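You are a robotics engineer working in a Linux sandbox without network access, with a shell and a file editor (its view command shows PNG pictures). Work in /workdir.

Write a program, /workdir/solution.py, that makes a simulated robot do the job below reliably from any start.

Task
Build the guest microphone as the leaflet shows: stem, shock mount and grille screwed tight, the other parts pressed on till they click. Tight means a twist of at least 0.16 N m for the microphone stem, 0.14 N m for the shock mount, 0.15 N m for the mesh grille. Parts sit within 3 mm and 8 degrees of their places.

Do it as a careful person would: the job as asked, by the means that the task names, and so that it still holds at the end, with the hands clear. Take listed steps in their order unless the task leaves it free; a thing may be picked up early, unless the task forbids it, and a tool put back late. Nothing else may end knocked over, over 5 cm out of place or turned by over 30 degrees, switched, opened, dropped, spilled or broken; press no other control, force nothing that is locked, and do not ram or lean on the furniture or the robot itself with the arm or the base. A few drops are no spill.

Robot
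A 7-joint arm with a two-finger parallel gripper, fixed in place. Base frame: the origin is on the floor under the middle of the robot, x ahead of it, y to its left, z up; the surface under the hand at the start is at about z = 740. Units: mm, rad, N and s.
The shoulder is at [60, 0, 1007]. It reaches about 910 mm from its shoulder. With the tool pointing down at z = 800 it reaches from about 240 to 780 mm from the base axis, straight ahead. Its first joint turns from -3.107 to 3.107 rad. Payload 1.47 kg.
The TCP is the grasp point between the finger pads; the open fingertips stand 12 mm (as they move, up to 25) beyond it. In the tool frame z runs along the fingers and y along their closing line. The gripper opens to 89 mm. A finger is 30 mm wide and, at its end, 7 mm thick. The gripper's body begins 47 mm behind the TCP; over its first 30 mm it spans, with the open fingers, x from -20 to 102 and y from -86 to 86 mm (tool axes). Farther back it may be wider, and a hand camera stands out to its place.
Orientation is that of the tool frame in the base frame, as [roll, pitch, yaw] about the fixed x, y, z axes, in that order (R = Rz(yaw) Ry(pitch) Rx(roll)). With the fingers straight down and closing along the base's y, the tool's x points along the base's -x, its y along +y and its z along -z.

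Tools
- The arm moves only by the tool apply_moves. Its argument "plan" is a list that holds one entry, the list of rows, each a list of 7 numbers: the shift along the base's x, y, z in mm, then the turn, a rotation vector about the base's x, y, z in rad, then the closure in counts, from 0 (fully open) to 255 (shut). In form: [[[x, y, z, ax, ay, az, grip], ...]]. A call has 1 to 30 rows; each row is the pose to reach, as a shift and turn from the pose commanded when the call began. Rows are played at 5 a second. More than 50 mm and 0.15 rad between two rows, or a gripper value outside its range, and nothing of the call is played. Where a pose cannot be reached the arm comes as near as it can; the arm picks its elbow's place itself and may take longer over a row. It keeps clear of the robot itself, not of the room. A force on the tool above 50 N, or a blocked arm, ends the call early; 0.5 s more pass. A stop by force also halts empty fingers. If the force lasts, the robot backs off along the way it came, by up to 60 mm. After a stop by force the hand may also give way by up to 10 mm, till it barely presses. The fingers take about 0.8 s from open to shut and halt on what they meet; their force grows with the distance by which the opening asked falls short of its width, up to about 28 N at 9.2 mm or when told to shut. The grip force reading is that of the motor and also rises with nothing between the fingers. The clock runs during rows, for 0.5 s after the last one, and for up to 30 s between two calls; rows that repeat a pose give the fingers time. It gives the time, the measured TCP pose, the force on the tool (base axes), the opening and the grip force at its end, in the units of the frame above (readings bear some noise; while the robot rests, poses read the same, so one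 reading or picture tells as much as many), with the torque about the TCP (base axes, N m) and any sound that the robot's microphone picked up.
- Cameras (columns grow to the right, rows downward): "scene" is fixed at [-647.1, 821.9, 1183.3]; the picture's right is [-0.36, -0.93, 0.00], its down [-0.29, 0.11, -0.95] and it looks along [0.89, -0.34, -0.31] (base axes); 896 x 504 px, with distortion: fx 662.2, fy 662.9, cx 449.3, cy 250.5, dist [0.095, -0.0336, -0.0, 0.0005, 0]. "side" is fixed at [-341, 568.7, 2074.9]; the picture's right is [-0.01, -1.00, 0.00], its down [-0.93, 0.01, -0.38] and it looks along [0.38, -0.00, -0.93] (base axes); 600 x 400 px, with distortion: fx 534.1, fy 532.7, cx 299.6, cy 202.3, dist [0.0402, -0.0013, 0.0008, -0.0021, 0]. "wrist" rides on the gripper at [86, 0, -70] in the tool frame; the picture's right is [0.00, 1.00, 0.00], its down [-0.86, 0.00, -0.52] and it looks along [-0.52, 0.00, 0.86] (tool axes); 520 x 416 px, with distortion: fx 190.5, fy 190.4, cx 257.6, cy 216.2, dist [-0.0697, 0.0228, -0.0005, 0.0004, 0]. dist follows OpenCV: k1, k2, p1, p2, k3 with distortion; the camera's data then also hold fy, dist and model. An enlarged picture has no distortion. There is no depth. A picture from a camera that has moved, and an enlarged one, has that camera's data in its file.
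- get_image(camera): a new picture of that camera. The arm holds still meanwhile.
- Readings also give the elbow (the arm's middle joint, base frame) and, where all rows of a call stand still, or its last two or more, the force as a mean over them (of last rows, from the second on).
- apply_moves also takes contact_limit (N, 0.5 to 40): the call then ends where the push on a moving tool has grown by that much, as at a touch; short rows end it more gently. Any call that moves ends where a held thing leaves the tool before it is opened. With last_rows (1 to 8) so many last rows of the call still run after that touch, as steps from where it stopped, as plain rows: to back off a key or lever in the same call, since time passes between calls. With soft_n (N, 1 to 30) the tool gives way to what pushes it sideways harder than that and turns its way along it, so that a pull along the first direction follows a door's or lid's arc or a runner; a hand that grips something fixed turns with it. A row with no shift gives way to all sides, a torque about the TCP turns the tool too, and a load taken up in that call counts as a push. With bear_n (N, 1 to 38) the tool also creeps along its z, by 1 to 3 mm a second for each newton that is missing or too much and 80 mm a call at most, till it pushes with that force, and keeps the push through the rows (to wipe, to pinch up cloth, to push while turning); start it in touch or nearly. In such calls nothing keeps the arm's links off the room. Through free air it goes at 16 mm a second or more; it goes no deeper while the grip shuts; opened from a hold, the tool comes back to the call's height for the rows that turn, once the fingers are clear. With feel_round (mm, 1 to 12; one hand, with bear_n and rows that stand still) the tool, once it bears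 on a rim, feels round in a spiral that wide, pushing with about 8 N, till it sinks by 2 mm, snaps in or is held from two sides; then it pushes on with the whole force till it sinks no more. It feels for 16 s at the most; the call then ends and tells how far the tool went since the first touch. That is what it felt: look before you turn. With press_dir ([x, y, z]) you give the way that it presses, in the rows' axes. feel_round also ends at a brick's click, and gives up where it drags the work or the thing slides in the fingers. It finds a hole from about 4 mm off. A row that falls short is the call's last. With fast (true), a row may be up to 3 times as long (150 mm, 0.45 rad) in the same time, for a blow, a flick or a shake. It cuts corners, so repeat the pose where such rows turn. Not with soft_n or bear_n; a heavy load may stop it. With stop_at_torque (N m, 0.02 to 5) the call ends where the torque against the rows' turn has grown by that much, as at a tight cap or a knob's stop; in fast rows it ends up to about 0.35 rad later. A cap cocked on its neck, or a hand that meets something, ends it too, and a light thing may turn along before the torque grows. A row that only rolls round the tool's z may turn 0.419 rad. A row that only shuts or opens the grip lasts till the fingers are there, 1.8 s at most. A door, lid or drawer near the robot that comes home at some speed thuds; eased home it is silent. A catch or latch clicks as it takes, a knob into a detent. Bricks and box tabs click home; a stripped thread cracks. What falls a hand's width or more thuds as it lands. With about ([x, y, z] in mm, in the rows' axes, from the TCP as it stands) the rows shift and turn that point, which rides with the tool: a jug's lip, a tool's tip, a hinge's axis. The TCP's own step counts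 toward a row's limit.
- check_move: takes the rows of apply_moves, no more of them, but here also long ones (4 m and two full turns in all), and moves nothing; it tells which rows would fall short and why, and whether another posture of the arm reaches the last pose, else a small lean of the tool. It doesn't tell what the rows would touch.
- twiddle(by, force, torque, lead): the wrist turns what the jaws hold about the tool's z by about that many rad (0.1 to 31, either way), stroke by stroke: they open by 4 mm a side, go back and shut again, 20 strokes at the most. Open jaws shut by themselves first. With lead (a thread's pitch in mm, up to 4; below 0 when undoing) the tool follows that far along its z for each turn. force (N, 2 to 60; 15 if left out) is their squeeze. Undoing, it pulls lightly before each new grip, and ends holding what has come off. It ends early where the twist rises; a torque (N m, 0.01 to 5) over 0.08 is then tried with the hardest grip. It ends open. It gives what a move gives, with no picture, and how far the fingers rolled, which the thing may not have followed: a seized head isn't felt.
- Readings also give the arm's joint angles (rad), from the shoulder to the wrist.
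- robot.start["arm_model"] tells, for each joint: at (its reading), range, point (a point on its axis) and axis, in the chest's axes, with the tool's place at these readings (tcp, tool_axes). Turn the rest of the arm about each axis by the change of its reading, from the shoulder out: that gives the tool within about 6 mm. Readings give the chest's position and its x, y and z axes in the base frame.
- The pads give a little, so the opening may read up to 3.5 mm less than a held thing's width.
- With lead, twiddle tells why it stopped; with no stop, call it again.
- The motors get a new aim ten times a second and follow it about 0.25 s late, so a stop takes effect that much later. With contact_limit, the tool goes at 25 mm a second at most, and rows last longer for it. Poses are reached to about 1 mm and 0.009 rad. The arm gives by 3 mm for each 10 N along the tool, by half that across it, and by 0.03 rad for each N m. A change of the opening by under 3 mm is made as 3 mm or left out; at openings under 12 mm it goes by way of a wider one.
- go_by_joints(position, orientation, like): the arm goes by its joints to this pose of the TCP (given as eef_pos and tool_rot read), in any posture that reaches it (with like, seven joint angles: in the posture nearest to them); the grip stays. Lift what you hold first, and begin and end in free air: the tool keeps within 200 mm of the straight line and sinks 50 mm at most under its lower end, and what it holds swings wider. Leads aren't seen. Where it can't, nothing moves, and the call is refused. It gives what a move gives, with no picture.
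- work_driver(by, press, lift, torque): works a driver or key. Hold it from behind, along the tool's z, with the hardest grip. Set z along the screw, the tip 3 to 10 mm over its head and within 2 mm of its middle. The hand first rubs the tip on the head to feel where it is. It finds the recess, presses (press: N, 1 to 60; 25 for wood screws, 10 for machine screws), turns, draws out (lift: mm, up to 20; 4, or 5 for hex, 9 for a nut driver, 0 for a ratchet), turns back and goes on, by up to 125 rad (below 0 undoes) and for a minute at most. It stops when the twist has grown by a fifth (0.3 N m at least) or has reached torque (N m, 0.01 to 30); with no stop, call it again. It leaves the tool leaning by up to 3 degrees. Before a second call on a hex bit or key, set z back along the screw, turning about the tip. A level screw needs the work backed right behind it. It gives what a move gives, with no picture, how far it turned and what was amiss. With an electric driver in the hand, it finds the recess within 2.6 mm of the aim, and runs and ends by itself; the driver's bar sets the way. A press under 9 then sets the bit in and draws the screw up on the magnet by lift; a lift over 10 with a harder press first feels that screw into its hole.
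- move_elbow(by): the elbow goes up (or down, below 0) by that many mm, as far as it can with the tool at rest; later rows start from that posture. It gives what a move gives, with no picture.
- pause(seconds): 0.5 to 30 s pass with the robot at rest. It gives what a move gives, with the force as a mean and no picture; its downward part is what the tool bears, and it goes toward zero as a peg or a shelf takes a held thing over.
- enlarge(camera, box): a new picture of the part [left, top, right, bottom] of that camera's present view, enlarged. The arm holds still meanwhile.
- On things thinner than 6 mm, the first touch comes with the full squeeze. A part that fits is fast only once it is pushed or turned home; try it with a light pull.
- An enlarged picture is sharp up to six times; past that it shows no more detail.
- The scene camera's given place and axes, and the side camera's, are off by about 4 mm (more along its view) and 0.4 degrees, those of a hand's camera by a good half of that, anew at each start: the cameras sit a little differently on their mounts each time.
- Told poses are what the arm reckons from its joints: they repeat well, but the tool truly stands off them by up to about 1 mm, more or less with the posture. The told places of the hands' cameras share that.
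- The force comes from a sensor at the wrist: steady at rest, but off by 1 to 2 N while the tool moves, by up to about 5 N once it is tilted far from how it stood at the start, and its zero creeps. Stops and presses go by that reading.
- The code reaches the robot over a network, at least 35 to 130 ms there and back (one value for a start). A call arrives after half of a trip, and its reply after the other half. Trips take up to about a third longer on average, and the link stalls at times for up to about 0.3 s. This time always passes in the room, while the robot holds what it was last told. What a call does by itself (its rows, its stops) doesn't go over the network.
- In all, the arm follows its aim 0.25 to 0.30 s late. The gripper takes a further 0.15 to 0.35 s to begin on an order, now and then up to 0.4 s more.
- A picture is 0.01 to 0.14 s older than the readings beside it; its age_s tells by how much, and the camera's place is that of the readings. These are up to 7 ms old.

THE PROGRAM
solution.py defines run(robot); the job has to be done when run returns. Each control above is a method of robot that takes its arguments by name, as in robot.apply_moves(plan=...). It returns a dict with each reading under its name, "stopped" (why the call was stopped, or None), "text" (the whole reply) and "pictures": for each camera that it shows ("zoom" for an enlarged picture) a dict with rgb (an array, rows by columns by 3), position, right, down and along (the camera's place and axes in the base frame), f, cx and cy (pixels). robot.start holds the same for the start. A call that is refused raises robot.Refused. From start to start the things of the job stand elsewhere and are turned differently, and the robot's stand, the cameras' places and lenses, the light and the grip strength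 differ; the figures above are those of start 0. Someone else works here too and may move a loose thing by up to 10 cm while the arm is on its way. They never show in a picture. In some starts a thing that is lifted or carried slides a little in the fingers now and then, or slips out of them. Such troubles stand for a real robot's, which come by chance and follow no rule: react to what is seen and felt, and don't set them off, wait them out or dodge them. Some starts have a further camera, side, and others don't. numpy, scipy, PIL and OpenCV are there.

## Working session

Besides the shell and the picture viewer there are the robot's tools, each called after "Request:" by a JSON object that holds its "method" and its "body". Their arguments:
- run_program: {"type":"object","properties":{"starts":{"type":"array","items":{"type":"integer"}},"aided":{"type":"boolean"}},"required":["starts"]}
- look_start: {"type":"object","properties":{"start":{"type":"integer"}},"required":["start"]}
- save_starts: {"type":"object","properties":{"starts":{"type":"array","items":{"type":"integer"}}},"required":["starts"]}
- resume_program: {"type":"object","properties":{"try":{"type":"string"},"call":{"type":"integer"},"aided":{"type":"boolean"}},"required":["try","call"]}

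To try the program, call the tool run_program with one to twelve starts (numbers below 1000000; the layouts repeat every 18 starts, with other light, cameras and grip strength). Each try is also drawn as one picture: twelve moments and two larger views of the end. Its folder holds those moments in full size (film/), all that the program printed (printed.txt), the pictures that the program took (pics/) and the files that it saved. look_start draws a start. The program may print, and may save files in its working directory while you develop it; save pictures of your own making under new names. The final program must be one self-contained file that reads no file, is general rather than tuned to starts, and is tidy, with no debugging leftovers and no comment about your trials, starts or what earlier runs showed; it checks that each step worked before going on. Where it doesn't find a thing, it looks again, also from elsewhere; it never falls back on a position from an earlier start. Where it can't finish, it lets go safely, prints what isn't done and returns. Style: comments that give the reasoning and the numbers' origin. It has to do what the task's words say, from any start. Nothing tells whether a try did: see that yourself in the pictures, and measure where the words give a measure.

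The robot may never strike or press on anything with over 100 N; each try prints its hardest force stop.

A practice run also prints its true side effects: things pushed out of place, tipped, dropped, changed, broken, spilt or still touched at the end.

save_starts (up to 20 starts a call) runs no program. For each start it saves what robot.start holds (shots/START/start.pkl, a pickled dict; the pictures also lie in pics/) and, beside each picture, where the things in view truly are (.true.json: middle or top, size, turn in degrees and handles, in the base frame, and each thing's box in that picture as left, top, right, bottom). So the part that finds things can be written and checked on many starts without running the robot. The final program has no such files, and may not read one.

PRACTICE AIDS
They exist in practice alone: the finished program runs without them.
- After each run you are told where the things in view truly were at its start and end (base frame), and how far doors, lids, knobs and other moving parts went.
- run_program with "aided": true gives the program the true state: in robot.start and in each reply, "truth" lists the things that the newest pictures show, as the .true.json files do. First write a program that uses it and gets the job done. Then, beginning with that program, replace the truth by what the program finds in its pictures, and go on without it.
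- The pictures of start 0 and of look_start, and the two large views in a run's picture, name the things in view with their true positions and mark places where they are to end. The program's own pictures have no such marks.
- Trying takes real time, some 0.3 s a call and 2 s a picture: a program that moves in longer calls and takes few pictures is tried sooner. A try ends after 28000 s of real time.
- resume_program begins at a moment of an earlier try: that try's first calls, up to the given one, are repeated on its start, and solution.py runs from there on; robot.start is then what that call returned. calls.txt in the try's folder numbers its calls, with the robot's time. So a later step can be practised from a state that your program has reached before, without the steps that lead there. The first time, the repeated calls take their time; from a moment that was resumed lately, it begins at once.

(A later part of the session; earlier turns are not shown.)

```bash
cd /workdir; cat > survey.py <<'EOF'
import json,pickle,numpy as np,cv2,glob,os
for s in range(18):
    st=pickle.load(open(f'shots/{s}/start.pkl','rb'))
    print('==',s,st['eef_pos'],st['tool_rot'],list(st['pictures']),st['chest position'],st['joint angles'], st['pictures']['scene']['position'],st['pictures']['scene']['rgb'].shape,st['pictures']['wrist']['rgb'].shape, st['pictures']['wrist']['f'])
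    th={}
    for f in glob.glob(f'shots/{s}/pics/*.true.json'):
        for t in json.load(open(f))['things']: th[t['name']]=t
    b=th['green work board']; a=np.radians(b['yaw']); R=np.array([[np.cos(a),np.sin(a)],[-np.sin(a),np.cos(a)]])
    for n,t in sorted(th.items()):
        l=R@(np.array(t['centre'][:2])-b['centre'][:2])
        print('  ',n.ljust(20),t['centre'],t['size'],t['yaw'],t['tilt'],'local',l.round(),'r',round(np.hypot(*t['centre'][:2])))
EOF
python3 survey.py; ls shots/1 shots/1/pics
```

```text
== 0 [30.7, 372.5, 1061.3] [-3.142, 0.0, -3.141] ['scene', 'wrist', 'side'] [0.0, 0.2, 1006.9] [1.628, -0.358, 0.017, 2.128, 0.007, 1.372, -1.497] [-647.1  821.9 1183.3] (504, 896, 3) (416, 520, 3) 190.5
   foam cover           [268.0, 308.0, 775.0] [58.0, 58.0, 58.0] 138.0 0 local [252. -68.] r 408
   green work board     [138.0, 534.0, 751.0] [580.0, 260.0, 22.0] -45.0 0 local [0. 0.] r 552
   mesh grille          [377.0, 409.0, 769.0] [43.0, 43.0, 46.0] -71.0 0 local [257.  81.] r 556
   microphone body      [64.0, 468.0, 767.0] [42.0, 42.0, 95.0] 21.0 90 local [ -6. -99.] r 472
   microphone capsule   [233.0, 404.0, 757.0] [23.0, 23.0, 22.0] -137.0 0 local [159. -25.] r 466
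   microphone foot      [166.0, 562.0, 763.0] [160.0, 104.0, 34.0] -45.0 0 local [ 0. 40.] r 586
   microphone stem      [41.0, 680.0, 759.0] [30.0, 30.0, 70.0] -1.0 96 local [-172.   35.] r 681
   pop screen           [4.0, 739.0, 857.0] [13.0, 80.0, 222.0] -45.0 0 local [-240.   50.] r 739
   shock mount          [-55.0, 522.0, 765.0] [58.0, 58.0, 44.0] -155.0 13 local [-128. -145.] r 525
== 1 [155.0, 414.4, 1109.1] [3.141, 0.0, -3.141] ['scene', 'wrist', 'side'] [0.1, -0.2, 1007.0] [1.339, -0.171, 0.005, 1.819, 0.002, 1.496, -1.798] [-362.9  992.3 1253.6] (504, 896, 3) (416, 520, 3) 190.5
   foam cover           [469.0, 476.0, 773.0] [58.0, 58.0, 58.0] 163.0 9 local [175. 143.] r 668
   green work board     [244.0, 499.0, 751.0] [580.0, 260.0, 22.0] -45.0 0 local [0. 0.] r 555
   mesh grille          [487.0, 320.0, 768.0] [43.0, 43.0, 46.0] -61.0 15 local [298.  45.] r 583
   microphone body      [225.0, 340.0, 767.0] [42.0, 42.0, 95.0] -137.0 90 local [  99. -126.] r 408
   microphone capsule   [293.0, 631.0, 757.0] [23.0, 23.0, 22.0] -70.0 0 local [-59. 128.] r 696
   microphone foot      [272.0, 527.0, 763.0] [160.0, 104.0, 34.0] -45.0 0 local [ 0. 40.] r 593
   microphone stem      [95.0, 605.0, 759.0] [30.0, 30.0, 70.0] -97.0 96 local [-180.  -30.] r 612
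   pop screen           [110.0, 704.0, 857.0] [13.0, 80.0, 222.0] -45.0 0 local [-240.   50.] r 713
   shock mount          [216.0, 805.0, 762.0] [58.0, 58.0, 44.0] -169.0 0 local [-236.  197.] r 833
== 2 [204.0, 386.4, 1102.9] [3.141, 0.0, 3.141] ['scene', 'wrist', 'side'] [0.1, -0.0, 1007.1] [1.204, -0.216, 0.009, 1.88, 0.002, 1.478, -1.929] [ 665.1 -162.6 1213. ] (504, 896, 3) (416, 520, 3) 190.5
   foam cover           [310.0, 257.0, 775.0] [58.0, 58.0, 58.0] -60.0 0 local [ 267. -124.] r 403
   green work board     [209.0, 534.0, 751.0] [580.0, 260.0, 22.0] -45.0 0 local [0. 0.] r 573
   mesh grille          [473.0, 350.0, 763.0] [43.0, 43.0, 46.0] 81.0 0 local [317.  57.] r 588
   microphone body      [166.0, 445.0, 767.0] [42.0, 42.0, 95.0] 3.0 90 local [ 33. -93.] r 475
   microphone capsule   [281.0, 634.0, 757.0] [23.0, 23.0, 22.0] 155.0 0 local [-20. 122.] r 693
   microphone foot      [237.0, 562.0, 763.0] [160.0, 104.0, 34.0] -45.0 0 local [ 0. 40.] r 610
   microphone stem      [90.0, 581.0, 759.0] [30.0, 30.0, 70.0] -156.0 96 local [-117.  -51.] r 588
   pop screen           [74.0, 739.0, 857.0] [13.0, 80.0, 222.0] -45.0 0 local [-240.   49.] r 743
   shock mount          [138.0, 675.0, 768.0] [58.0, 58.0, 44.0] -45.0 0 local [-150.   49.] r 689
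== 3 [445.9, 177.9, 1075.4] [-3.14, -0.002, -3.14] ['scene', 'wrist', 'side'] [0.1, -0.1, 1007.2] [1.484, -0.319, -0.895, 1.918, -0.25, 1.433, -2.494] [-230.8 1062.8 1287.9] (504, 896, 3) (416, 520, 3) 190.5
   foam cover           [374.0, -149.0, 775.0] [58.0, 58.0, 58.0] 165.0 0 local [279. -51.] r 403
   green work board     [425.0, 130.0, 751.0] [580.0, 260.0, 22.0] -90.0 0 local [0. 0.] r 444
   guest microphone leaflet [748.0, 149.0, 873.0] [420.0, 193.0, 265.0] -85.0 0 local [-19. 323.] r 763
   mesh grille          [539.0, -133.0, 769.0] [43.0, 43.0, 46.0] -156.0 0 local [263. 114.] r 555
   microphone body      [305.0, -65.0, 767.0] [42.0, 42.0, 95.0] 132.0 90 local [ 195. -120.] r 312
   microphone capsule   [406.0, 21.0, 757.0] [23.0, 23.0, 22.0] -45.0 0 local [109. -19.] r 407
   microphone foot      [465.0, 130.0, 763.0] [160.0, 104.0, 34.0] -90.0 0 local [ 0. 40.] r 483
   microphone stem      [396.0, 270.0, 759.0] [30.0, 30.0, 70.0] 80.0 96 local [-140.  -29.] r 479
   pop screen           [475.0, 370.0, 857.0] [13.0, 80.0, 222.0] -90.0 0 local [-240.   50.] r 602
   shock mount          [576.0, 239.0, 762.0] [58.0, 58.0, 44.0] 143.0 0 local [-109.  151.] r 624
== 4 [414.3, 336.9, 1066.0] [-3.141, 0.0, -3.141] ['scene', 'wrist', 'side'] [0.1, -0.0, 1006.9] [0.73, 0.033, 0.031, 1.719, -0.002, 1.389, -2.381] [-231.9  753.8 1171.9] (504, 896, 3) (416, 520, 3) 190.5
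   foam cover           [291.0, -9.0, 773.0] [58.0, 58.0, 58.0] -53.0 8 local [ 289. -134.] r 291
   green work board     [425.0, 280.0, 751.0] [580.0, 260.0, 22.0] -90.0 0 local [0. 0.] r 509
   guest microphone leaflet [760.0, 305.0, 873.0] [420.0, 193.0, 265.0] -77.0 0 local [-25. 335.] r 819
   mesh grille          [331.0, 70.0, 769.0] [43.0, 43.0, 46.0] 84.0 0 local [210. -94.] r 338
   microphone body      [526.0, 117.0, 767.0] [42.0, 42.0, 95.0] 13.0 90 local [163. 101.] r 539
   microphone capsule   [564.0, 336.0, 754.0] [23.0, 23.0, 22.0] 123.0 20 local [-56. 139.] r 656
   microphone foot      [465.0, 280.0, 763.0] [160.0, 104.0, 34.0] -90.0 0 local [ 0. 40.] r 543
   microphone stem      [394.0, 494.0, 759.0] [30.0, 30.0, 70.0] 27.0 96 local [-214.  -31.] r 632
   pop screen           [475.0, 520.0, 857.0] [13.0, 80.0, 222.0] -90.0 0 local [-240.   50.] r 704
   shock mount          [320.0, 505.0, 768.0] [58.0, 58.0, 44.0] -105.0 0 local [-225. -105.] r 598
== 5 [85.1, 352.7, 1083.4] [3.14, -0.003, 3.138] ['scene', 'wrist', 'side'] [-0.2, 0.1, 1007.2] [1.485, -0.422, 0.009, 2.117, 0.007, 1.445, -1.644] [ 480.3 -316.6 1120.7] (504, 896, 3) (416, 520, 3) 190.5
   foam cover           [346.0, 192.0, 773.0] [58.0, 58.0, 58.0] 68.0 9 local [ 239. -144.] r 396
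   green work board     [279.0, 463.0, 751.0] [580.0, 260.0, 22.0] -45.0 0 local [0. 0.] r 541
   mesh grille          [528.0, 429.0, 763.0] [43.0, 43.0, 46.0] -42.0 0 local [200. 152.] r 680
   microphone body      [414.0, 340.0, 767.0] [42.0, 42.0, 95.0] 112.0 90 local [182.   8.] r 536
   microphone capsule   [308.0, 359.0, 757.0] [23.0, 23.0, 22.0] 145.0 0 local [ 94. -53.] r 473
   microphone foot      [308.0, 491.0, 763.0] [160.0, 104.0, 34.0] -45.0 0 local [ 1. 40.] r 580
   microphone stem      [186.0, 542.0, 759.0] [30.0, 30.0, 70.0] 117.0 96 local [-122.  -10.] r 573
   pop screen           [145.0, 668.0, 857.0] [13.0, 80.0, 222.0] -45.0 0 local [-240.   50.] r 684
   shock mount          [262.0, 687.0, 762.0] [58.0, 58.0, 44.0] -179.0 0 local [-170.  146.] r 735
== 6 [16.7, 370.4, 1090.3] [3.142, 0.0, 3.141] ['scene', 'wrist', 'side'] [-0.0, 0.0, 1007.1] [1.684, -0.354, 0.002, 2.042, 0.0, 1.454, -1.456] [-622.5  696.6 1082.5] (504, 896, 3) (416, 520, 3) 190.5
   foam cover           [329.0, 250.0, 775.0] [58.0, 58.0, 58.0] 24.0 0 local [286. -66.] r 413
   green work board     [173.0, 499.0, 751.0] [580.0, 260.0, 22.0] -45.0 0 local [0. 0.] r 528
   mesh grille          [432.0, 387.0, 769.0] [43.0, 43.0, 46.0] -43.0 0 local [262. 104.] r 580
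   microphone body      [79.0, 493.0, 767.0] [42.0, 42.0, 95.0] 46.0 90 local [-62. -71.] r 499
   microphone capsule   [173.0, 413.0, 757.0] [23.0, 23.0, 22.0] 169.0 0 local [ 61. -61.] r 448
   microphone foot      [202.0, 527.0, 763.0] [160.0, 104.0, 34.0] -45.0 0 local [ 1. 40.] r 564
   microphone stem      [29.0, 629.0, 759.0] [30.0, 30.0, 70.0] 0.0 96 local [-194.  -10.] r 630
   pop screen           [39.0, 704.0, 857.0] [13.0, 80.0, 222.0] -45.0 0 local [-240.   50.] r 705
   shock mount          [-70.0, 603.0, 768.0] [58.0, 58.0, 44.0] 49.0 0 local [-245.  -98.] r 607
== 7 [187.9, 492.4, 1087.8] [3.141, 0.0, -3.142] ['scene', 'wrist', 'side'] [-0.0, -0.1, 1006.9] [1.312, 0.11, 0.003, 1.564, 0.0, 1.468, -1.826] [-553.5  875.9 1111.8] (504, 896, 3) (416, 520, 3) 190.5
   foam cover           [303.0, 350.0, 775.0] [58.0, 58.0, 58.0] -60.0 0 local [197. -64.] r 463
   green work board     [209.0, 534.0, 751.0] [580.0, 260.0, 22.0] -45.0 0 local [0. 0.] r 573
   guest microphone leaflet [416.0, 772.0, 873.0] [420.0, 193.0, 265.0] -51.0 0 local [-22. 315.] r 877
   mesh grille          [446.0, 374.0, 769.0] [43.0, 43.0, 46.0] 105.0 0 local [281.  54.] r 582
   microphone body      [126.0, 432.0, 767.0] [42.0, 42.0, 95.0] -24.0 90 local [  13. -131.] r 450
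   microphone capsule   [322.0, 463.0, 757.0] [23.0, 23.0, 22.0] 2.0 0 local [130.  30.] r 564
   microphone foot      [237.0, 562.0, 763.0] [160.0, 104.0, 34.0] -45.0 0 local [ 0. 40.] r 610
   microphone stem      [54.0, 640.0, 759.0] [30.0, 30.0, 70.0] -18.0 96 local [-185.  -35.] r 642
   pop screen           [74.0, 739.0, 857.0] [13.0, 80.0, 222.0] -45.0 0 local [-240.   49.] r 743
   shock mount          [138.0, 675.0, 768.0] [58.0, 58.0, 44.0] -45.0 0 local [-150.   49.] r 689
== 8 [3.4, 476.9, 1095.7] [3.141, 0.0, -3.141] ['scene', 'wrist', 'side'] [-0.1, 0.0, 1006.9] [1.672, 0.012, 0.017, 1.658, 0.0, 1.471, -1.452] [-631.2  435.7 1110.2] (504, 896, 3) (416, 520, 3) 190.5
   foam cover           [334.0, 217.0, 775.0] [58.0, 58.0, 58.0] 41.0 0 local [262. -86.] r 398
   green work board     [209.0, 463.0, 751.0] [580.0, 260.0, 22.0] -45.0 0 local [0. 0.] r 508
   mesh grille          [425.0, 409.0, 769.0] [43.0, 43.0, 46.0] -110.0 0 local [191. 115.] r 590
   microphone body      [231.0, 288.0, 767.0] [42.0, 42.0, 95.0] 93.0 90 local [ 139. -108.] r 369
   microphone capsule   [194.0, 329.0, 757.0] [23.0, 23.0, 22.0] -86.0 0 local [  84. -105.] r 382
   microphone foot      [237.0, 491.0, 763.0] [160.0, 104.0, 34.0] -45.0 0 local [ 0. 40.] r 545
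   microphone stem      [115.0, 496.0, 759.0] [30.0, 30.0, 70.0] -102.0 96 local [-90. -43.] r 509
   pop screen           [74.0, 668.0, 857.0] [13.0, 80.0, 222.0] -45.0 0 local [-240.   49.] r 672
   shock mount          [185.0, 664.0, 768.0] [58.0, 58.0, 44.0] 77.0 0 local [-159.  125.] r 689
== 9 [350.3, 302.4, 1118.7] [3.141, 0.0, 3.141] ['scene', 'wrist', 'side'] [0.2, 0.1, 1007.1] [0.812, -0.187, -0.005, 1.806, -0.002, 1.522, -2.335] [ 486.9 -615.2 1302.4] (504, 896, 3) (416, 520, 3) 190.5
   foam cover           [350.0, 223.0, 775.0] [58.0, 58.0, 58.0] 102.0 0 local [ 270. -120.] r 415
   green work board     [244.0, 499.0, 751.0] [580.0, 260.0, 22.0] -45.0 0 local [0. 0.] r 555
   mesh grille          [494.0, 392.0, 769.0] [43.0, 43.0, 46.0] 177.0 0 local [252. 101.] r 631
   microphone body      [324.0, 396.0, 767.0] [42.0, 42.0, 95.0] 15.0 90 local [129. -16.] r 512
   microphone capsule   [232.0, 294.0, 751.0] [23.0, 23.0, 22.0] -44.0 90 local [ 136. -153.] r 375
   microphone foot      [272.0, 527.0, 763.0] [160.0, 104.0, 34.0] -45.0 0 local [ 0. 40.] r 593
   microphone stem      [163.0, 629.0, 759.0] [30.0, 30.0, 70.0] 32.0 96 local [-149.   35.] r 650
   pop screen           [110.0, 704.0, 857.0] [13.0, 80.0, 222.0] -45.0 0 local [-240.   50.] r 713
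   shock mount          [229.0, 709.0, 766.0] [58.0, 58.0, 44.0] 174.0 22 local [-159.  138.] r 745
== 10 [134.0, 385.7, 1112.9] [-3.141, 0.002, 3.14] ['scene', 'wrist', 'side'] [-0.0, 0.2, 1007.0] [1.372, -0.278, 0.009, 1.909, 0.002, 1.508, -1.761] [ 500.5 -330.1 1122.8] (504, 896, 3) (416, 520, 3) 190.5
   foam cover           [277.0, 229.0, 775.0] [58.0, 58.0, 58.0] -56.0 0 local [ 214. -117.] r 359
   green work board     [209.0, 463.0, 751.0] [580.0, 260.0, 22.0] -45.0 0 local [0. 0.] r 508
   mesh grille          [461.0, 264.0, 763.0] [43.0, 43.0, 46.0] -180.0 0 local [319.  37.] r 531
   microphone body      [392.0, 436.0, 767.0] [42.0, 42.0, 95.0] -5.0 90 local [148. 110.] r 586
   microphone capsule   [123.0, 417.0, 757.0] [23.0, 23.0, 22.0] 109.0 0 local [-28. -93.] r 435
   microphone foot      [237.0, 491.0, 763.0] [160.0, 104.0, 34.0] -45.0 0 local [ 0. 40.] r 545
   microphone stem      [97.0, 563.0, 759.0] [30.0, 30.0, 70.0] 114.0 96 local [-150.   -8.] r 571
   pop screen           [74.0, 668.0, 857.0] [13.0, 80.0, 222.0] -45.0 0 local [-240.   49.] r 672
   shock mount          [-9.0, 609.0, 768.0] [58.0, 58.0, 44.0] -39.0 0 local [-257.  -51.] r 609
== 11 [399.4, 354.9, 1061.5] [3.14, 0.0, 3.142] ['scene', 'wrist', 'side'] [-0.1, -0.1, 1006.9] [0.782, 0.038, 0.026, 1.726, 0.0, 1.377, -2.334] [  21.7  752.7 1131.1] (504, 896, 3) (416, 520, 3) 190.5
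   foam cover           [400.0, -174.0, 775.0] [58.0, 58.0, 58.0] 100.0 0 local [254. -25.] r 436
   green work board     [425.0, 80.0, 751.0] [580.0, 260.0, 22.0] -90.0 0 local [0. 0.] r 432
   mesh grille          [528.0, -114.0, 769.0] [43.0, 43.0, 46.0] -18.0 0 local [194. 103.] r 540
   microphone body      [438.0, -56.0, 767.0] [42.0, 42.0, 95.0] -46.0 90 local [136.  13.] r 442
   microphone capsule   [302.0, 102.0, 757.0] [23.0, 23.0, 22.0] 140.0 0 local [ -22. -123.] r 319
   microphone foot      [465.0, 80.0, 763.0] [160.0, 104.0, 34.0] -90.0 0 local [ 0. 40.] r 472
   microphone stem      [366.0, 98.0, 759.0] [30.0, 30.0, 70.0] 115.0 96 local [-18. -59.] r 379
   pop screen           [475.0, 320.0, 857.0] [13.0, 80.0, 222.0] -90.0 0 local [-240.   50.] r 573
   shock mount          [325.0, 308.0, 768.0] [58.0, 58.0, 44.0] 18.0 0 local [-228. -100.] r 448
== 12 [238.8, 464.7, 1048.5] [-3.141, 0.0, 3.141] ['scene', 'wrist', 'side'] [0.2, -0.0, 1007.2] [1.196, 0.063, 0.009, 1.731, 0.0, 1.346, -1.937] [ 696.2 -554.7 1267.2] (504, 896, 3) (416, 520, 3) 190.5
   foam cover           [354.0, 281.0, 775.0] [58.0, 58.0, 58.0] -67.0 0 local [232. -76.] r 452
   green work board     [244.0, 499.0, 751.0] [580.0, 260.0, 22.0] -45.0 0 local [0. 0.] r 555
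   guest microphone leaflet [521.0, 726.0, 873.0] [420.0, 193.0, 265.0] -47.0 0 local [ 35. 356.] r 894
   mesh grille          [450.0, 334.0, 769.0] [43.0, 43.0, 46.0] 7.0 0 local [262.  29.] r 560
   microphone body      [309.0, 368.0, 767.0] [42.0, 42.0, 95.0] 144.0 90 local [139. -47.] r 481
   microphone capsule   [173.0, 440.0, 757.0] [23.0, 23.0, 22.0] -60.0 0 local [ -8. -92.] r 473
   microphone foot      [272.0, 527.0, 763.0] [160.0, 104.0, 34.0] -45.0 0 local [ 0. 40.] r 593
   microphone stem      [89.0, 588.0, 759.0] [30.0, 30.0, 70.0] 74.0 96 local [-173.  -47.] r 595
   pop screen           [110.0, 704.0, 857.0] [13.0, 80.0, 222.0] -45.0 0 local [-240.   50.] r 713
   shock mount          [192.0, 658.0, 768.0] [58.0, 58.0, 44.0] 91.0 0 local [-149.   76.] r 685
== 13 [118.2, 341.8, 1047.0] [3.14, 0.003, -3.138] ['scene', 'wrist', 'side'] [-0.1, 0.2, 1007.2] [1.401, -0.452, 0.003, 2.246, -0.002, 1.346, -1.742] [-661.6  735.3 1233.7] (504, 896, 3) (416, 520, 3) 190.5
   foam cover           [441.0, 424.0, 774.0] [58.0, 58.0, 58.0] -128.0 12 local [243. 136.] r 612
   green work board     [173.0, 499.0, 751.0] [580.0, 260.0, 22.0] -45.0 0 local [0. 0.] r 528
   mesh grille          [233.0, 235.0, 767.0] [43.0, 43.0, 46.0] 120.0 11 local [ 229. -144.] r 331
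   microphone body      [305.0, 390.0, 767.0] [42.0, 42.0, 95.0] -25.0 90 local [170.  16.] r 495
   microphone capsule   [303.0, 465.0, 757.0] [23.0, 23.0, 22.0] -47.0 0 local [116.  68.] r 555
   microphone foot      [202.0, 527.0, 763.0] [160.0, 104.0, 34.0] -45.0 0 local [ 1. 40.] r 564
   microphone stem      [78.0, 511.0, 759.0] [30.0, 30.0, 70.0] 78.0 96 local [-76. -59.] r 517
   pop screen           [39.0, 704.0, 857.0] [13.0, 80.0, 222.0] -45.0 0 local [-240.   50.] r 705
   shock mount          [125.0, 675.0, 768.0] [58.0, 58.0, 44.0] -60.0 0 local [-158.   91.] r 686
== 14 [332.5, 402.4, 1141.9] [-3.14, 0.0, 3.141] ['scene', 'wrist', 'side'] [0.0, -0.1, 1006.9] [0.937, 0.066, 0.04, 1.459, -0.003, 1.618, -2.164] [  30.4 -537.8 1217.2] (504, 896, 3) (416, 520, 3) 190.5
   foam cover           [332.0, -50.0, 775.0] [58.0, 58.0, 58.0] 32.0 0 local [280. -43.] r 336
   green work board     [375.0, 230.0, 751.0] [580.0, 260.0, 22.0] -90.0 0 local [0. 0.] r 440
   mesh grille          [470.0, -30.0, 769.0] [43.0, 43.0, 46.0] -16.0 0 local [260.  95.] r 471
   microphone body      [244.0, 167.0, 767.0] [42.0, 42.0, 95.0] 175.0 82 local [  63. -131.] r 296
   microphone capsule   [297.0, 190.0, 757.0] [23.0, 23.0, 22.0] 68.0 0 local [ 40. -78.] r 353
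   microphone foot      [415.0, 230.0, 763.0] [160.0, 104.0, 34.0] -90.0 0 local [ 0. 40.] r 474
   microphone stem      [319.0, 285.0, 759.0] [30.0, 30.0, 70.0] -150.0 96 local [-55. -56.] r 428
   pop screen           [425.0, 470.0, 857.0] [13.0, 80.0, 222.0] -90.0 0 local [-240.   50.] r 634
   shock mount          [303.0, 425.0, 768.0] [58.0, 58.0, 44.0] -60.0 0 local [-195.  -72.] r 522
== 15 [373.4, 273.5, 1110.4] [-3.141, 0.0, -3.141] ['scene', 'wrist', 'side'] [-0.0, -0.2, 1006.9] [0.768, -0.202, -0.044, 1.845, -0.009, 1.499, -2.416] [  710.8 -1031.3  1500.8] (504, 896, 3) (416, 520, 3) 190.5
   foam cover           [469.0, 380.0, 775.0] [58.0, 58.0, 58.0] -129.0 0 local [193. 125.] r 604
   green work board     [244.0, 428.0, 751.0] [580.0, 260.0, 22.0] -45.0 0 local [0. 0.] r 493
   guest microphone leaflet [535.0, 573.0, 873.0] [420.0, 193.0, 265.0] -52.0 0 local [103. 308.] r 784
   mesh grille          [320.0, 171.0, 769.0] [43.0, 43.0, 46.0] 143.0 0 local [ 235. -128.] r 363
   microphone body      [374.0, 328.0, 767.0] [42.0, 42.0, 95.0] 42.0 90 local [163.  21.] r 497
   microphone capsule   [424.0, 426.0, 757.0] [23.0, 23.0, 22.0] 152.0 0 local [129. 126.] r 601
   microphone foot      [272.0, 456.0, 763.0] [160.0, 104.0, 34.0] -45.0 0 local [ 0. 40.] r 531
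   microphone stem      [218.0, 381.0, 759.0] [30.0, 30.0, 70.0] -97.0 96 local [ 15. -52.] r 439
   pop screen           [110.0, 633.0, 857.0] [13.0, 80.0, 222.0] -45.0 0 local [-240.   50.] r 642
   shock mount          [61.0, 447.0, 768.0] [58.0, 58.0, 44.0] -86.0 0 local [-143. -116.] r 451
== 16 [352.2, 300.3, 1114.1] [3.135, -0.002, 3.133] ['scene', 'wrist', 'side'] [0.1, -0.0, 1007.1] [0.81, -0.192, -0.012, 1.826, 0.003, 1.504, -2.335] [ 783.6 -181.9 1233.8] (504, 896, 3) (416, 520, 3) 190.5
   foam cover           [537.0, 270.0, 772.0] [58.0, 58.0, 58.0] 37.0 6 local [319.  46.] r 601
   green work board     [279.0, 463.0, 751.0] [580.0, 260.0, 22.0] -45.0 0 local [0. 0.] r 541
   mesh grille          [450.0, 321.0, 769.0] [43.0, 43.0, 46.0] -118.0 0 local [221.  21.] r 553
   microphone body      [458.0, 405.0, 767.0] [42.0, 42.0, 95.0] -115.0 90 local [168.  86.] r 611
   microphone capsule   [209.0, 440.0, 757.0] [23.0, 23.0, 22.0] -24.0 0 local [-33. -66.] r 487
   microphone foot      [308.0, 491.0, 763.0] [160.0, 104.0, 34.0] -45.0 0 local [ 1. 40.] r 580
   microphone stem      [155.0, 540.0, 759.0] [30.0, 30.0, 70.0] -116.0 96 local [-142.  -33.] r 562
   pop screen           [145.0, 668.0, 857.0] [13.0, 80.0, 222.0] -45.0 0 local [-240.   50.] r 684
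   shock mount          [124.0, 456.0, 768.0] [58.0, 58.0, 44.0] -22.0 0 local [-105. -115.] r 473
== 17 [40.7, 366.1, 1099.3] [-3.141, 0.0, -3.142] ['scene', 'wrist', 'side'] [0.1, -0.1, 1007.0] [1.587, -0.372, 0.03, 2.032, 0.01, 1.482, -1.527] [ 585.1 -306.4 1186.8] (504, 896, 3) (416, 520, 3) 190.5
   foam cover           [414.0, 203.0, 769.0] [58.0, 58.0, 58.0] -58.0 0 local [330. -89.] r 461
   green work board     [244.0, 499.0, 751.0] [580.0, 260.0, 22.0] -45.0 0 local [0. 0.] r 555
   mesh grille          [433.0, 392.0, 769.0] [43.0, 43.0, 46.0] -39.0 0 local [209.  58.] r 584
   microphone body      [176.0, 434.0, 767.0] [42.0, 42.0, 95.0] 119.0 90 local [ -2. -94.] r 468
   microphone capsule   [404.0, 509.0, 757.0] [23.0, 23.0, 22.0] 112.0 0 local [106. 120.] r 650
   microphone foot      [272.0, 527.0, 763.0] [160.0, 104.0, 34.0] -45.0 0 local [ 0. 40.] r 593
   microphone stem      [70.0, 604.0, 759.0] [30.0, 30.0, 70.0] -150.0 96 local [-197.  -49.] r 608
   pop screen           [110.0, 704.0, 857.0] [13.0, 80.0, 222.0] -45.0 0 local [-240.   50.] r 713
   shock mount          [221.0, 721.0, 766.0] [58.0, 58.0, 44.0] -68.0 17 local [-173.  141.] r 754
shots/1:
pics
start.pkl

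shots/1/pics:
000_scene.json
000_scene.png
000_scene.true.json
000_side.json
000_side.png
000_side.true.json
000_wrist.json
000_wrist.png
000_wrist.true.json
```

```bash
cd /workdir; mkdir -p v; cat > mont.py <<'EOF'
import cv2,numpy as np,sys
def mont(files,out,cols,scale=1.0,labels=None):
    ims=[cv2.imread(f) if isinstance(f,str) else f for f in files]
    ims=[cv2.resize(i,None,fx=scale,fy=scale,interpolation=cv2.INTER_AREA if scale<1 else cv2.INTER_CUBIC) for i in ims]
    h=max(i.shape[0] for i in ims); w=max(i.shape[1] for i in ims)
    rows=(len(ims)+cols-1)//cols
    M=np.zeros((rows*h,cols*w,3),np.uint8)
    for k,i in enumerate(ims):
        r,c=divmod(k,cols); M[r*h:r*h+i.shape[0],c*w:c*w+i.shape[1]]=i
        if labels: cv2.putText(M,str(labels[k]),(c*w+4,r*h+18),0,0.6,(0,255,255),2)
    cv2.imwrite(out,M)
if __name__=='__main__':
    mont(sys.argv[4:],sys.argv[1],int(sys.argv[2]),float(sys.argv[3]),[f.split('/')[-1][:-4] for f in sys.argv[4:]])
EOF
python3 -c "
from mont import mont
mont([f'shots/{s}/pics/000_wrist.png' for s in range(9)],'v/w1.png',3,1,list(range(9)))
mont([f'shots/{s}/pics/000_wrist.png' for s in range(9,18)],'v/w2.png',3,1,list(range(9,18)))
mont([f'shots/{s}/pics/000_scene.png' for s in range(18)],'v/s1.png',4,0.5,list(range(18)))
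"
```

```text
(no output)
```

View /workdir/v/w1.png

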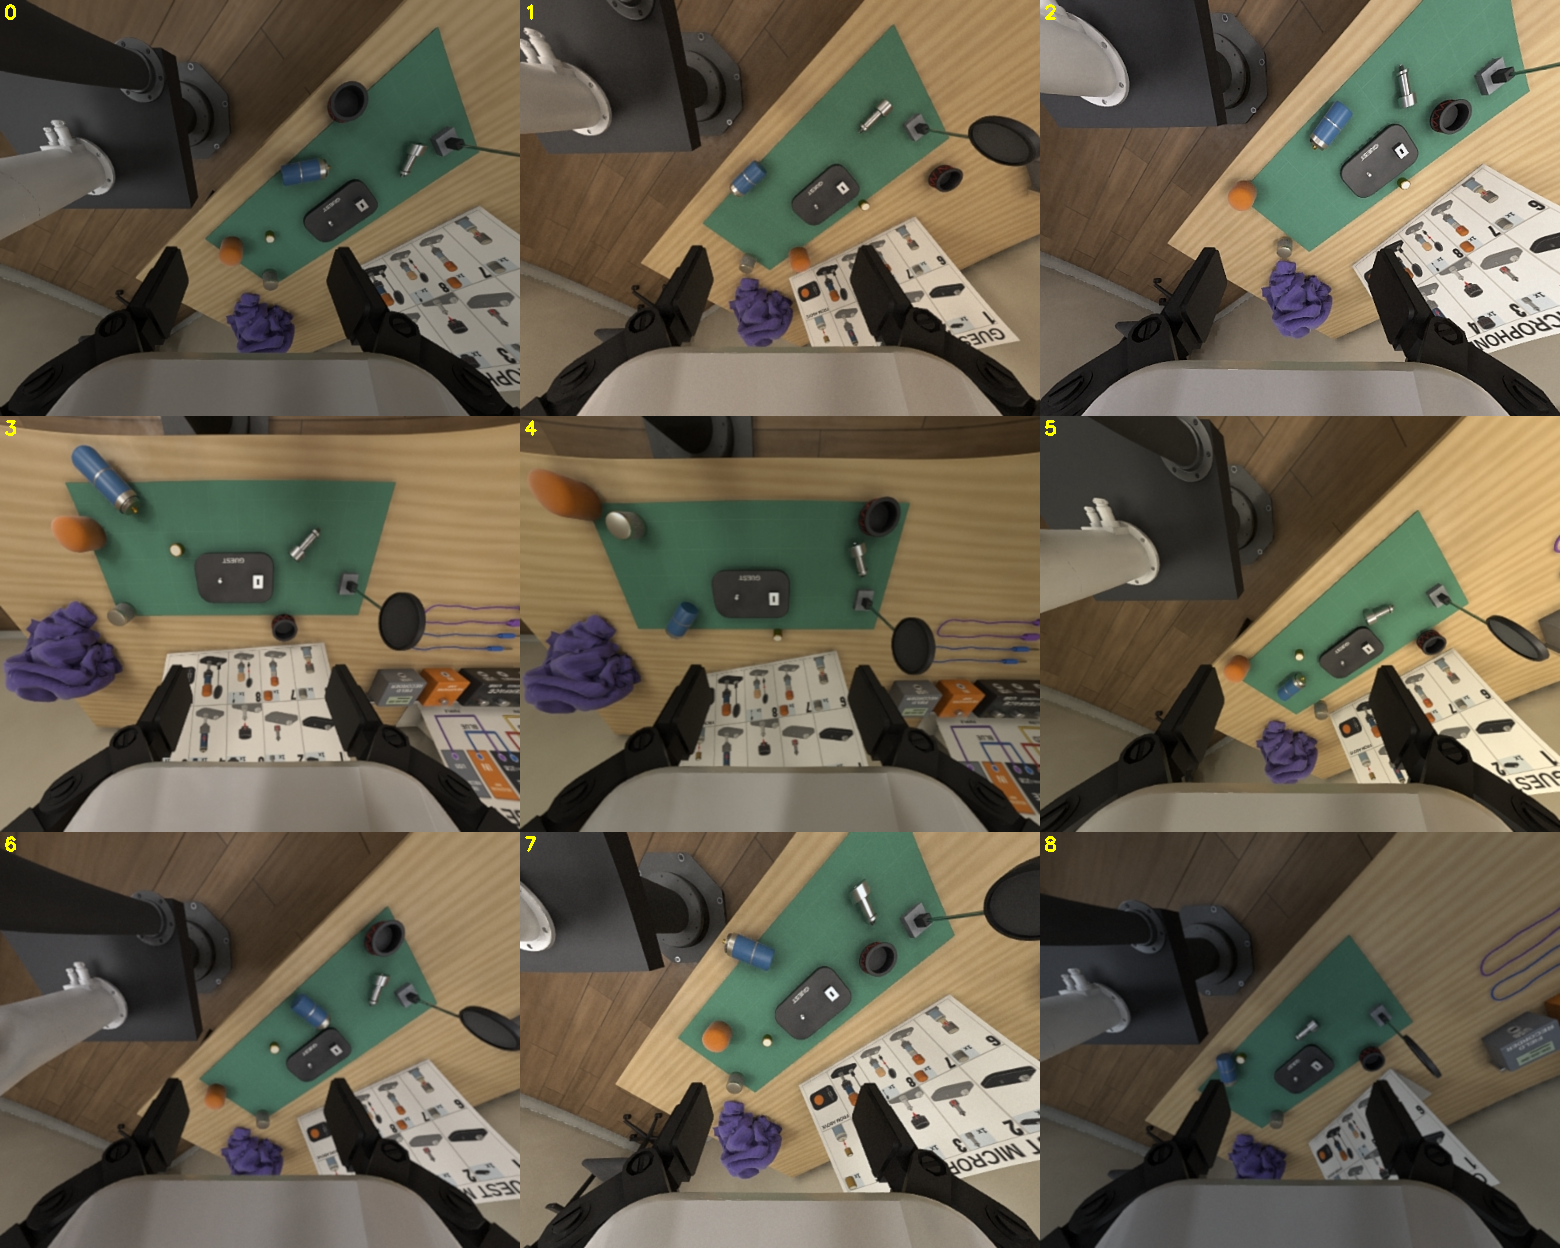

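View /workdir/v/s1.png

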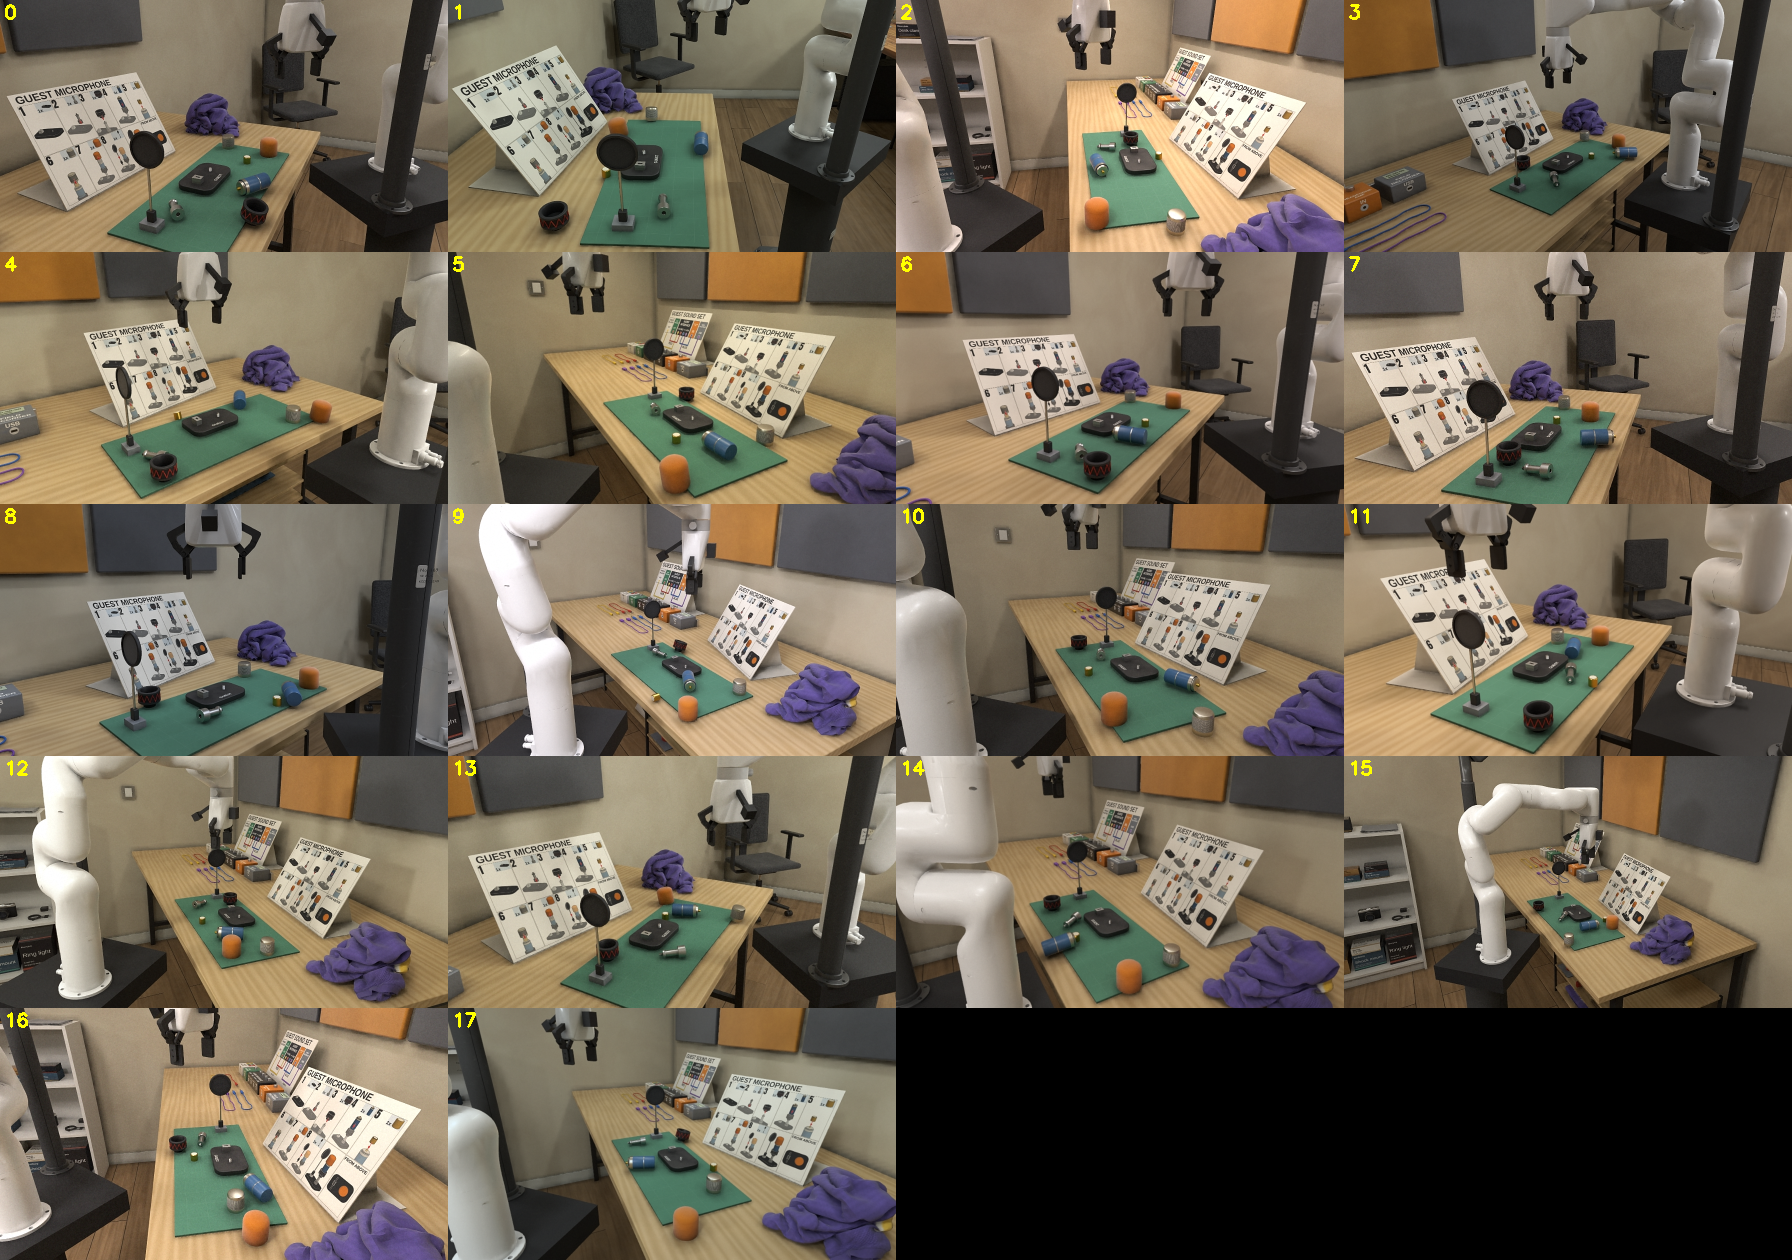

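```bash
cd /workdir; cat > lib0.py <<'EOF'
import numpy as np, cv2, pickle
from scipy.spatial.transform import Rotation as Rot
def Rof(r): return Rot.from_euler('xyz',r['tool_rot']).as_matrix()
def down(az,tilt=0,taz=None):
    """tool down, camera on side az+pi (looks toward az); tilt: z leans toward taz"""
    x=-np.array([np.cos(az),np.sin(az),0]); z=np.array([0,0,-1.]); R=np.c_[x,np.cross(z,x),z]
    if tilt:
        t=az if taz is None else taz
        R=Rot.from_rotvec(tilt*np.array([np.sin(t),-np.cos(t),0])).as_matrix()@R
    return R
class A:
    def __init__(s,robot):
        s.r=robot; s.last=robot.start; s.g=0; s.truth={}; s.up(robot.start); s.pics=[]
    def up(s,r):
        if 'eef_pos' in r: s.last=r; s.p=np.array(r['eef_pos']); s.R=Rof(r)
        for t in r.get('truth',[]) or []: s.truth[t['name']]=t
        return r
    def say(s,tag,r):
        print('--',tag,'|',r['text'].replace('\n','; ').split('; elbow')[0], '|| extra:',[l for l in r['text'].split('\n') if not l.split(':')[0] in ('time_s','eef_pos','tool_rot','force','moment','gripper_width','gripper_force','joint angles','elbow','chest position','chest axes')], list(r.get('pictures',{})))
    def go(s,p,R=None,g=None,step=45,astep=0.14,tag=None,**k):
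        if R is None: R=s.R
        if g is None: g=s.g
        s.g=g
        while True:
            d=np.array(p)-s.p; w=Rot.from_matrix(R@s.R.T).as_rotvec()
            n=int(max(1,np.ceil(np.linalg.norm(d)/step),np.ceil(np.linalg.norm(w)/astep)))
            m=min(n,30)
            rows=[[*map(float,d*(i+1)/n),*map(float,w*(i+1)/n),g] for i in range(m)]
            r=s.up(s.r.apply_moves(plan=[rows],**k))
            if tag or r['stopped']: s.say(tag,r)
            if m==n or r['stopped']: return r
    def rel(s,d,w=(0,0,0),n=1,g=None,hold=0,tag=None,**k):
        if g is None: g=s.g
        s.g=g
        rows=[[*map(float,np.array(d)*(i+1)/n),*map(float,np.array(w)*(i+1)/n),g] for i in range(n)]
        rows+=[rows[-1]]*hold
        r=s.up(s.r.apply_moves(plan=[rows],**k))
        if tag or r['stopped']: s.say(tag,r)
        return r
    def grip(s,g,tag=None): return s.rel((0,0,0),g=g,tag=tag)
    def img(s,cam='wrist'):
        r=s.up(s.r.get_image(camera=cam)); p=r['pictures'][cam]; s.pics.append((cam,p,s.p,s.R)); return p
    def campose(s):
        pos=s.p+s.R@np.array([86,0,-70.]); a=np.radians(31.05)
        return pos,s.R@np.array([0,1.,0]),s.R@np.array([-np.cos(a),0,-np.sin(a)]),s.R@np.array([-np.sin(a),0,np.cos(a)])
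    def zoom(s,P,half,cam='wrist'):
        c=s.r.start['pictures'][cam]
        if cam=='wrist': pos,ri,do,al=s.campose()
        else: pos,ri,do,al=c['position'],c['right'],c['down'],c['along']
        d=np.array(P)-pos; z=d@al; u=c['cx']+c['f']*(d@ri)/z; v=c['cy']+c['f']*(d@do)/z; h=c['f']*half/z
        H,W=c['rgb'].shape[:2]; w=h*W/H
        box=[int(max(0,u-w)),int(max(0,v-h)),int(min(W,u+w)),int(min(H,v+h))]
        r=s.up(s.r.enlarge(camera=cam,box=box)); p=r['pictures']['zoom']; s.pics.append(('zoom',p,s.p,s.R)); return p
    def lookpose(s,P,dist,R):
        a=np.radians(31.05); al=R@np.array([-np.sin(a),0,np.cos(a)])
        return np.array(P)-al*dist-R@np.array([86,0,-70.])
    def dump(s,name='pics.pkl'): pickle.dump(s.pics,open(name,'wb'))
EOF
cat > solution.py <<'EOF'
import sys,os,time
print(os.getcwd(),sys.path)
sys.path.insert(0,'/workdir')
from lib0 import *
def run(robot):
    a=A(robot)
    print(dir(robot))
    for n,d,h in [('microphone stem',200,45),('microphone foot',230,80),('microphone body',200,55),('microphone capsule',200,25),('shock mount',220,45)]:
        P=np.array(a.truth[n]['centre'])
        az=np.radians(45)
        for tilt in (-0.54,0.3):
            R=down(az,tilt); p=a.lookpose(P,d,R)
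            t=time.time()
            a.go([*p[:2],max(p[2],a.p[2])],R); a.go(p,R,tag=n)
            t1=time.time()
            a.zoom(P,h)
            print('times',t1-t,time.time()-t1)
        a.rel((0,0,100),n=3)
    a.img()
    a.dump()
EOF
```

```text
(no output)
```

Request:
{"method": "run_program", "body": {"starts": [11], "aided": true}}

```text
start 11: the program ran to its end; ended at 36 s after 36 calls; force stops 0; side effects: none; picture: runs/003_start11/film.png
truly, at the start (base frame, mm): microphone stem middle [366.0, 98.0, 759.0], turned 115.0 degrees; shock mount middle [325.0, 308.0, 768.0], turned 18.0 degrees; microphone body middle [438.0, -56.0, 767.0], turned -46.0 degrees; microphone capsule middle [302.0, 102.0, 757.0], turned 140.0 degrees; mesh grille middle [528.0, -114.0, 769.0], turned -18.0 degrees; foam cover middle [400.0, -174.0, 775.0], turned 100.0 degrees; pop screen middle [475.0, 320.0, 857.0], turned -90.0 degrees; microphone foot middle [465.0, 80.0, 763.0], turned -90.0 degrees; green work board middle [425.0, 80.0, 751.0], turned -90.0 degrees
truly, at the end (base frame, mm): microphone stem middle [366.0, 98.0, 759.0], turned 115.0 degrees; shock mount middle [325.0, 308.0, 768.0], turned 18.0 degrees; microphone body middle [438.0, -56.0, 767.0], turned -46.0 degrees; microphone capsule middle [302.0, 102.0, 757.0], turned 140.0 degrees; mesh grille middle [528.0, -114.0, 769.0], turned -18.0 degrees; foam cover middle [400.0, -174.0, 775.0], turned 100.0 degrees; pop screen middle [475.0, 320.0, 857.0], turned -90.0 degrees; green work board middle [425.0, 80.0, 751.0], turned -90.0 degrees; microphone foot middle [465.0, 80.0, 763.0], turned -90.0 degrees
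ol_rot: [-3.14, -0.547, -2.354]; force: [-0.3, -0.5, 0.3]; moment: [0.08, -0.12, -0.03]; gripper_width: 88.7; gripper_force: 0.1; joint angles: [-1.042, 1.285, 1.665, 1.937, -1.201, 2.096, -3.005] || extra: ["joints allow a turn about the tool's z of: [6.283, 0.0]"] []
times 1.6917073726654053 0.3768119812011719
-- microphone body | time_s: 21.8; eef_pos: [428.7, -62.0, 863.1]; tool_rot: [-3.14, -0.051, -2.365]; force: [0.1, 0.1, -0.1]; moment: [-0.02, 0.02, 0.0]; gripper_width: 88.7; gripper_force: 0.0; joint angles: [-1.375, 2.061, 2.1, 2.37, -1.581, 2.325, -3.061] || extra: ['out of reach, approached as far as the arm can: row 1 (row 1: joint 2, 7 at its end (1 is at the shoulder); short by 11.0 mm and 0.105 rad)', "joints allow a turn about the tool's z of: [6.109, 0.0]"] []
times 1.1785452365875244 0.4499788284301758
-- microphone capsule | time_s: 25.9; eef_pos: [328.4, 128.0, 852.0]; tool_rot: [-3.138, -0.543, -2.36]; force: [0.0, -0.5, 0.2]; moment: [0.08, -0.07, -0.04]; gripper_width: 88.7; gripper_force: 0.1; joint angles: [-0.831, 1.414, 1.745, 2.229, -0.993, 2.039, -2.417] || extra: ["joints allow a turn about the tool's z of: [6.283, -0.873]"] []
times 1.637200117111206 0.4449441432952881
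-- microphone capsule | time_s: 28.6; eef_pos: [283.1, 82.6, 852.6]; tool_rot: [-3.138, 0.115, -2.353]; force: [0.0, 0.2, -0.1]; moment: [-0.03, 0.0, 0.0]; gripper_width: 88.7; gripper_force: 0.0; joint angles: [-1.649, 1.84, 1.981, 2.939, -1.281, 1.817, -2.653] || extra: ["out of reach, approached as far as the arm can: row 1 (row 1: the arm would meet the robot's body; short by 10.0 mm and 0.087 rad)", "joints allow a turn about the tool's z of: [0.349, -0.349]"] []
times 1.2757513523101807 0.47901272773742676
-- shock mount | time_s: 32.4; eef_pos: [351.8, 334.5, 883.9]; tool_rot: [-3.138, -0.545, -2.361]; force: [-0.6, -0.2, 0.1]; moment: [0.04, -0.13, 0.0]; gripper_width: 88.7; gripper_force: 0.0; joint angles: [-0.113, 1.138, 1.482, 1.609, -0.794, 1.899, -2.428] || extra: ["joints allow a turn about the tool's z of: [6.109, -0.873]"] []
times 1.6601052284240723 0.40245771408081055
-- shock mount | time_s: 35.2; eef_pos: [281.4, 265.1, 873.0]; tool_rot: [-3.138, 0.297, -2.354]; force: [0.0, 0.1, -0.1]; moment: [-0.01, 0.03, 0.01]; gripper_width: 88.7; gripper_force: 0.0; joint angles: [-1.025, 1.269, 1.95, 2.756, -1.368, 1.269, -2.117] || extra: ["joints allow a turn about the tool's z of: [5.934, -0.873]"] []
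times 1.2915849685668945 0.5106966495513916
```

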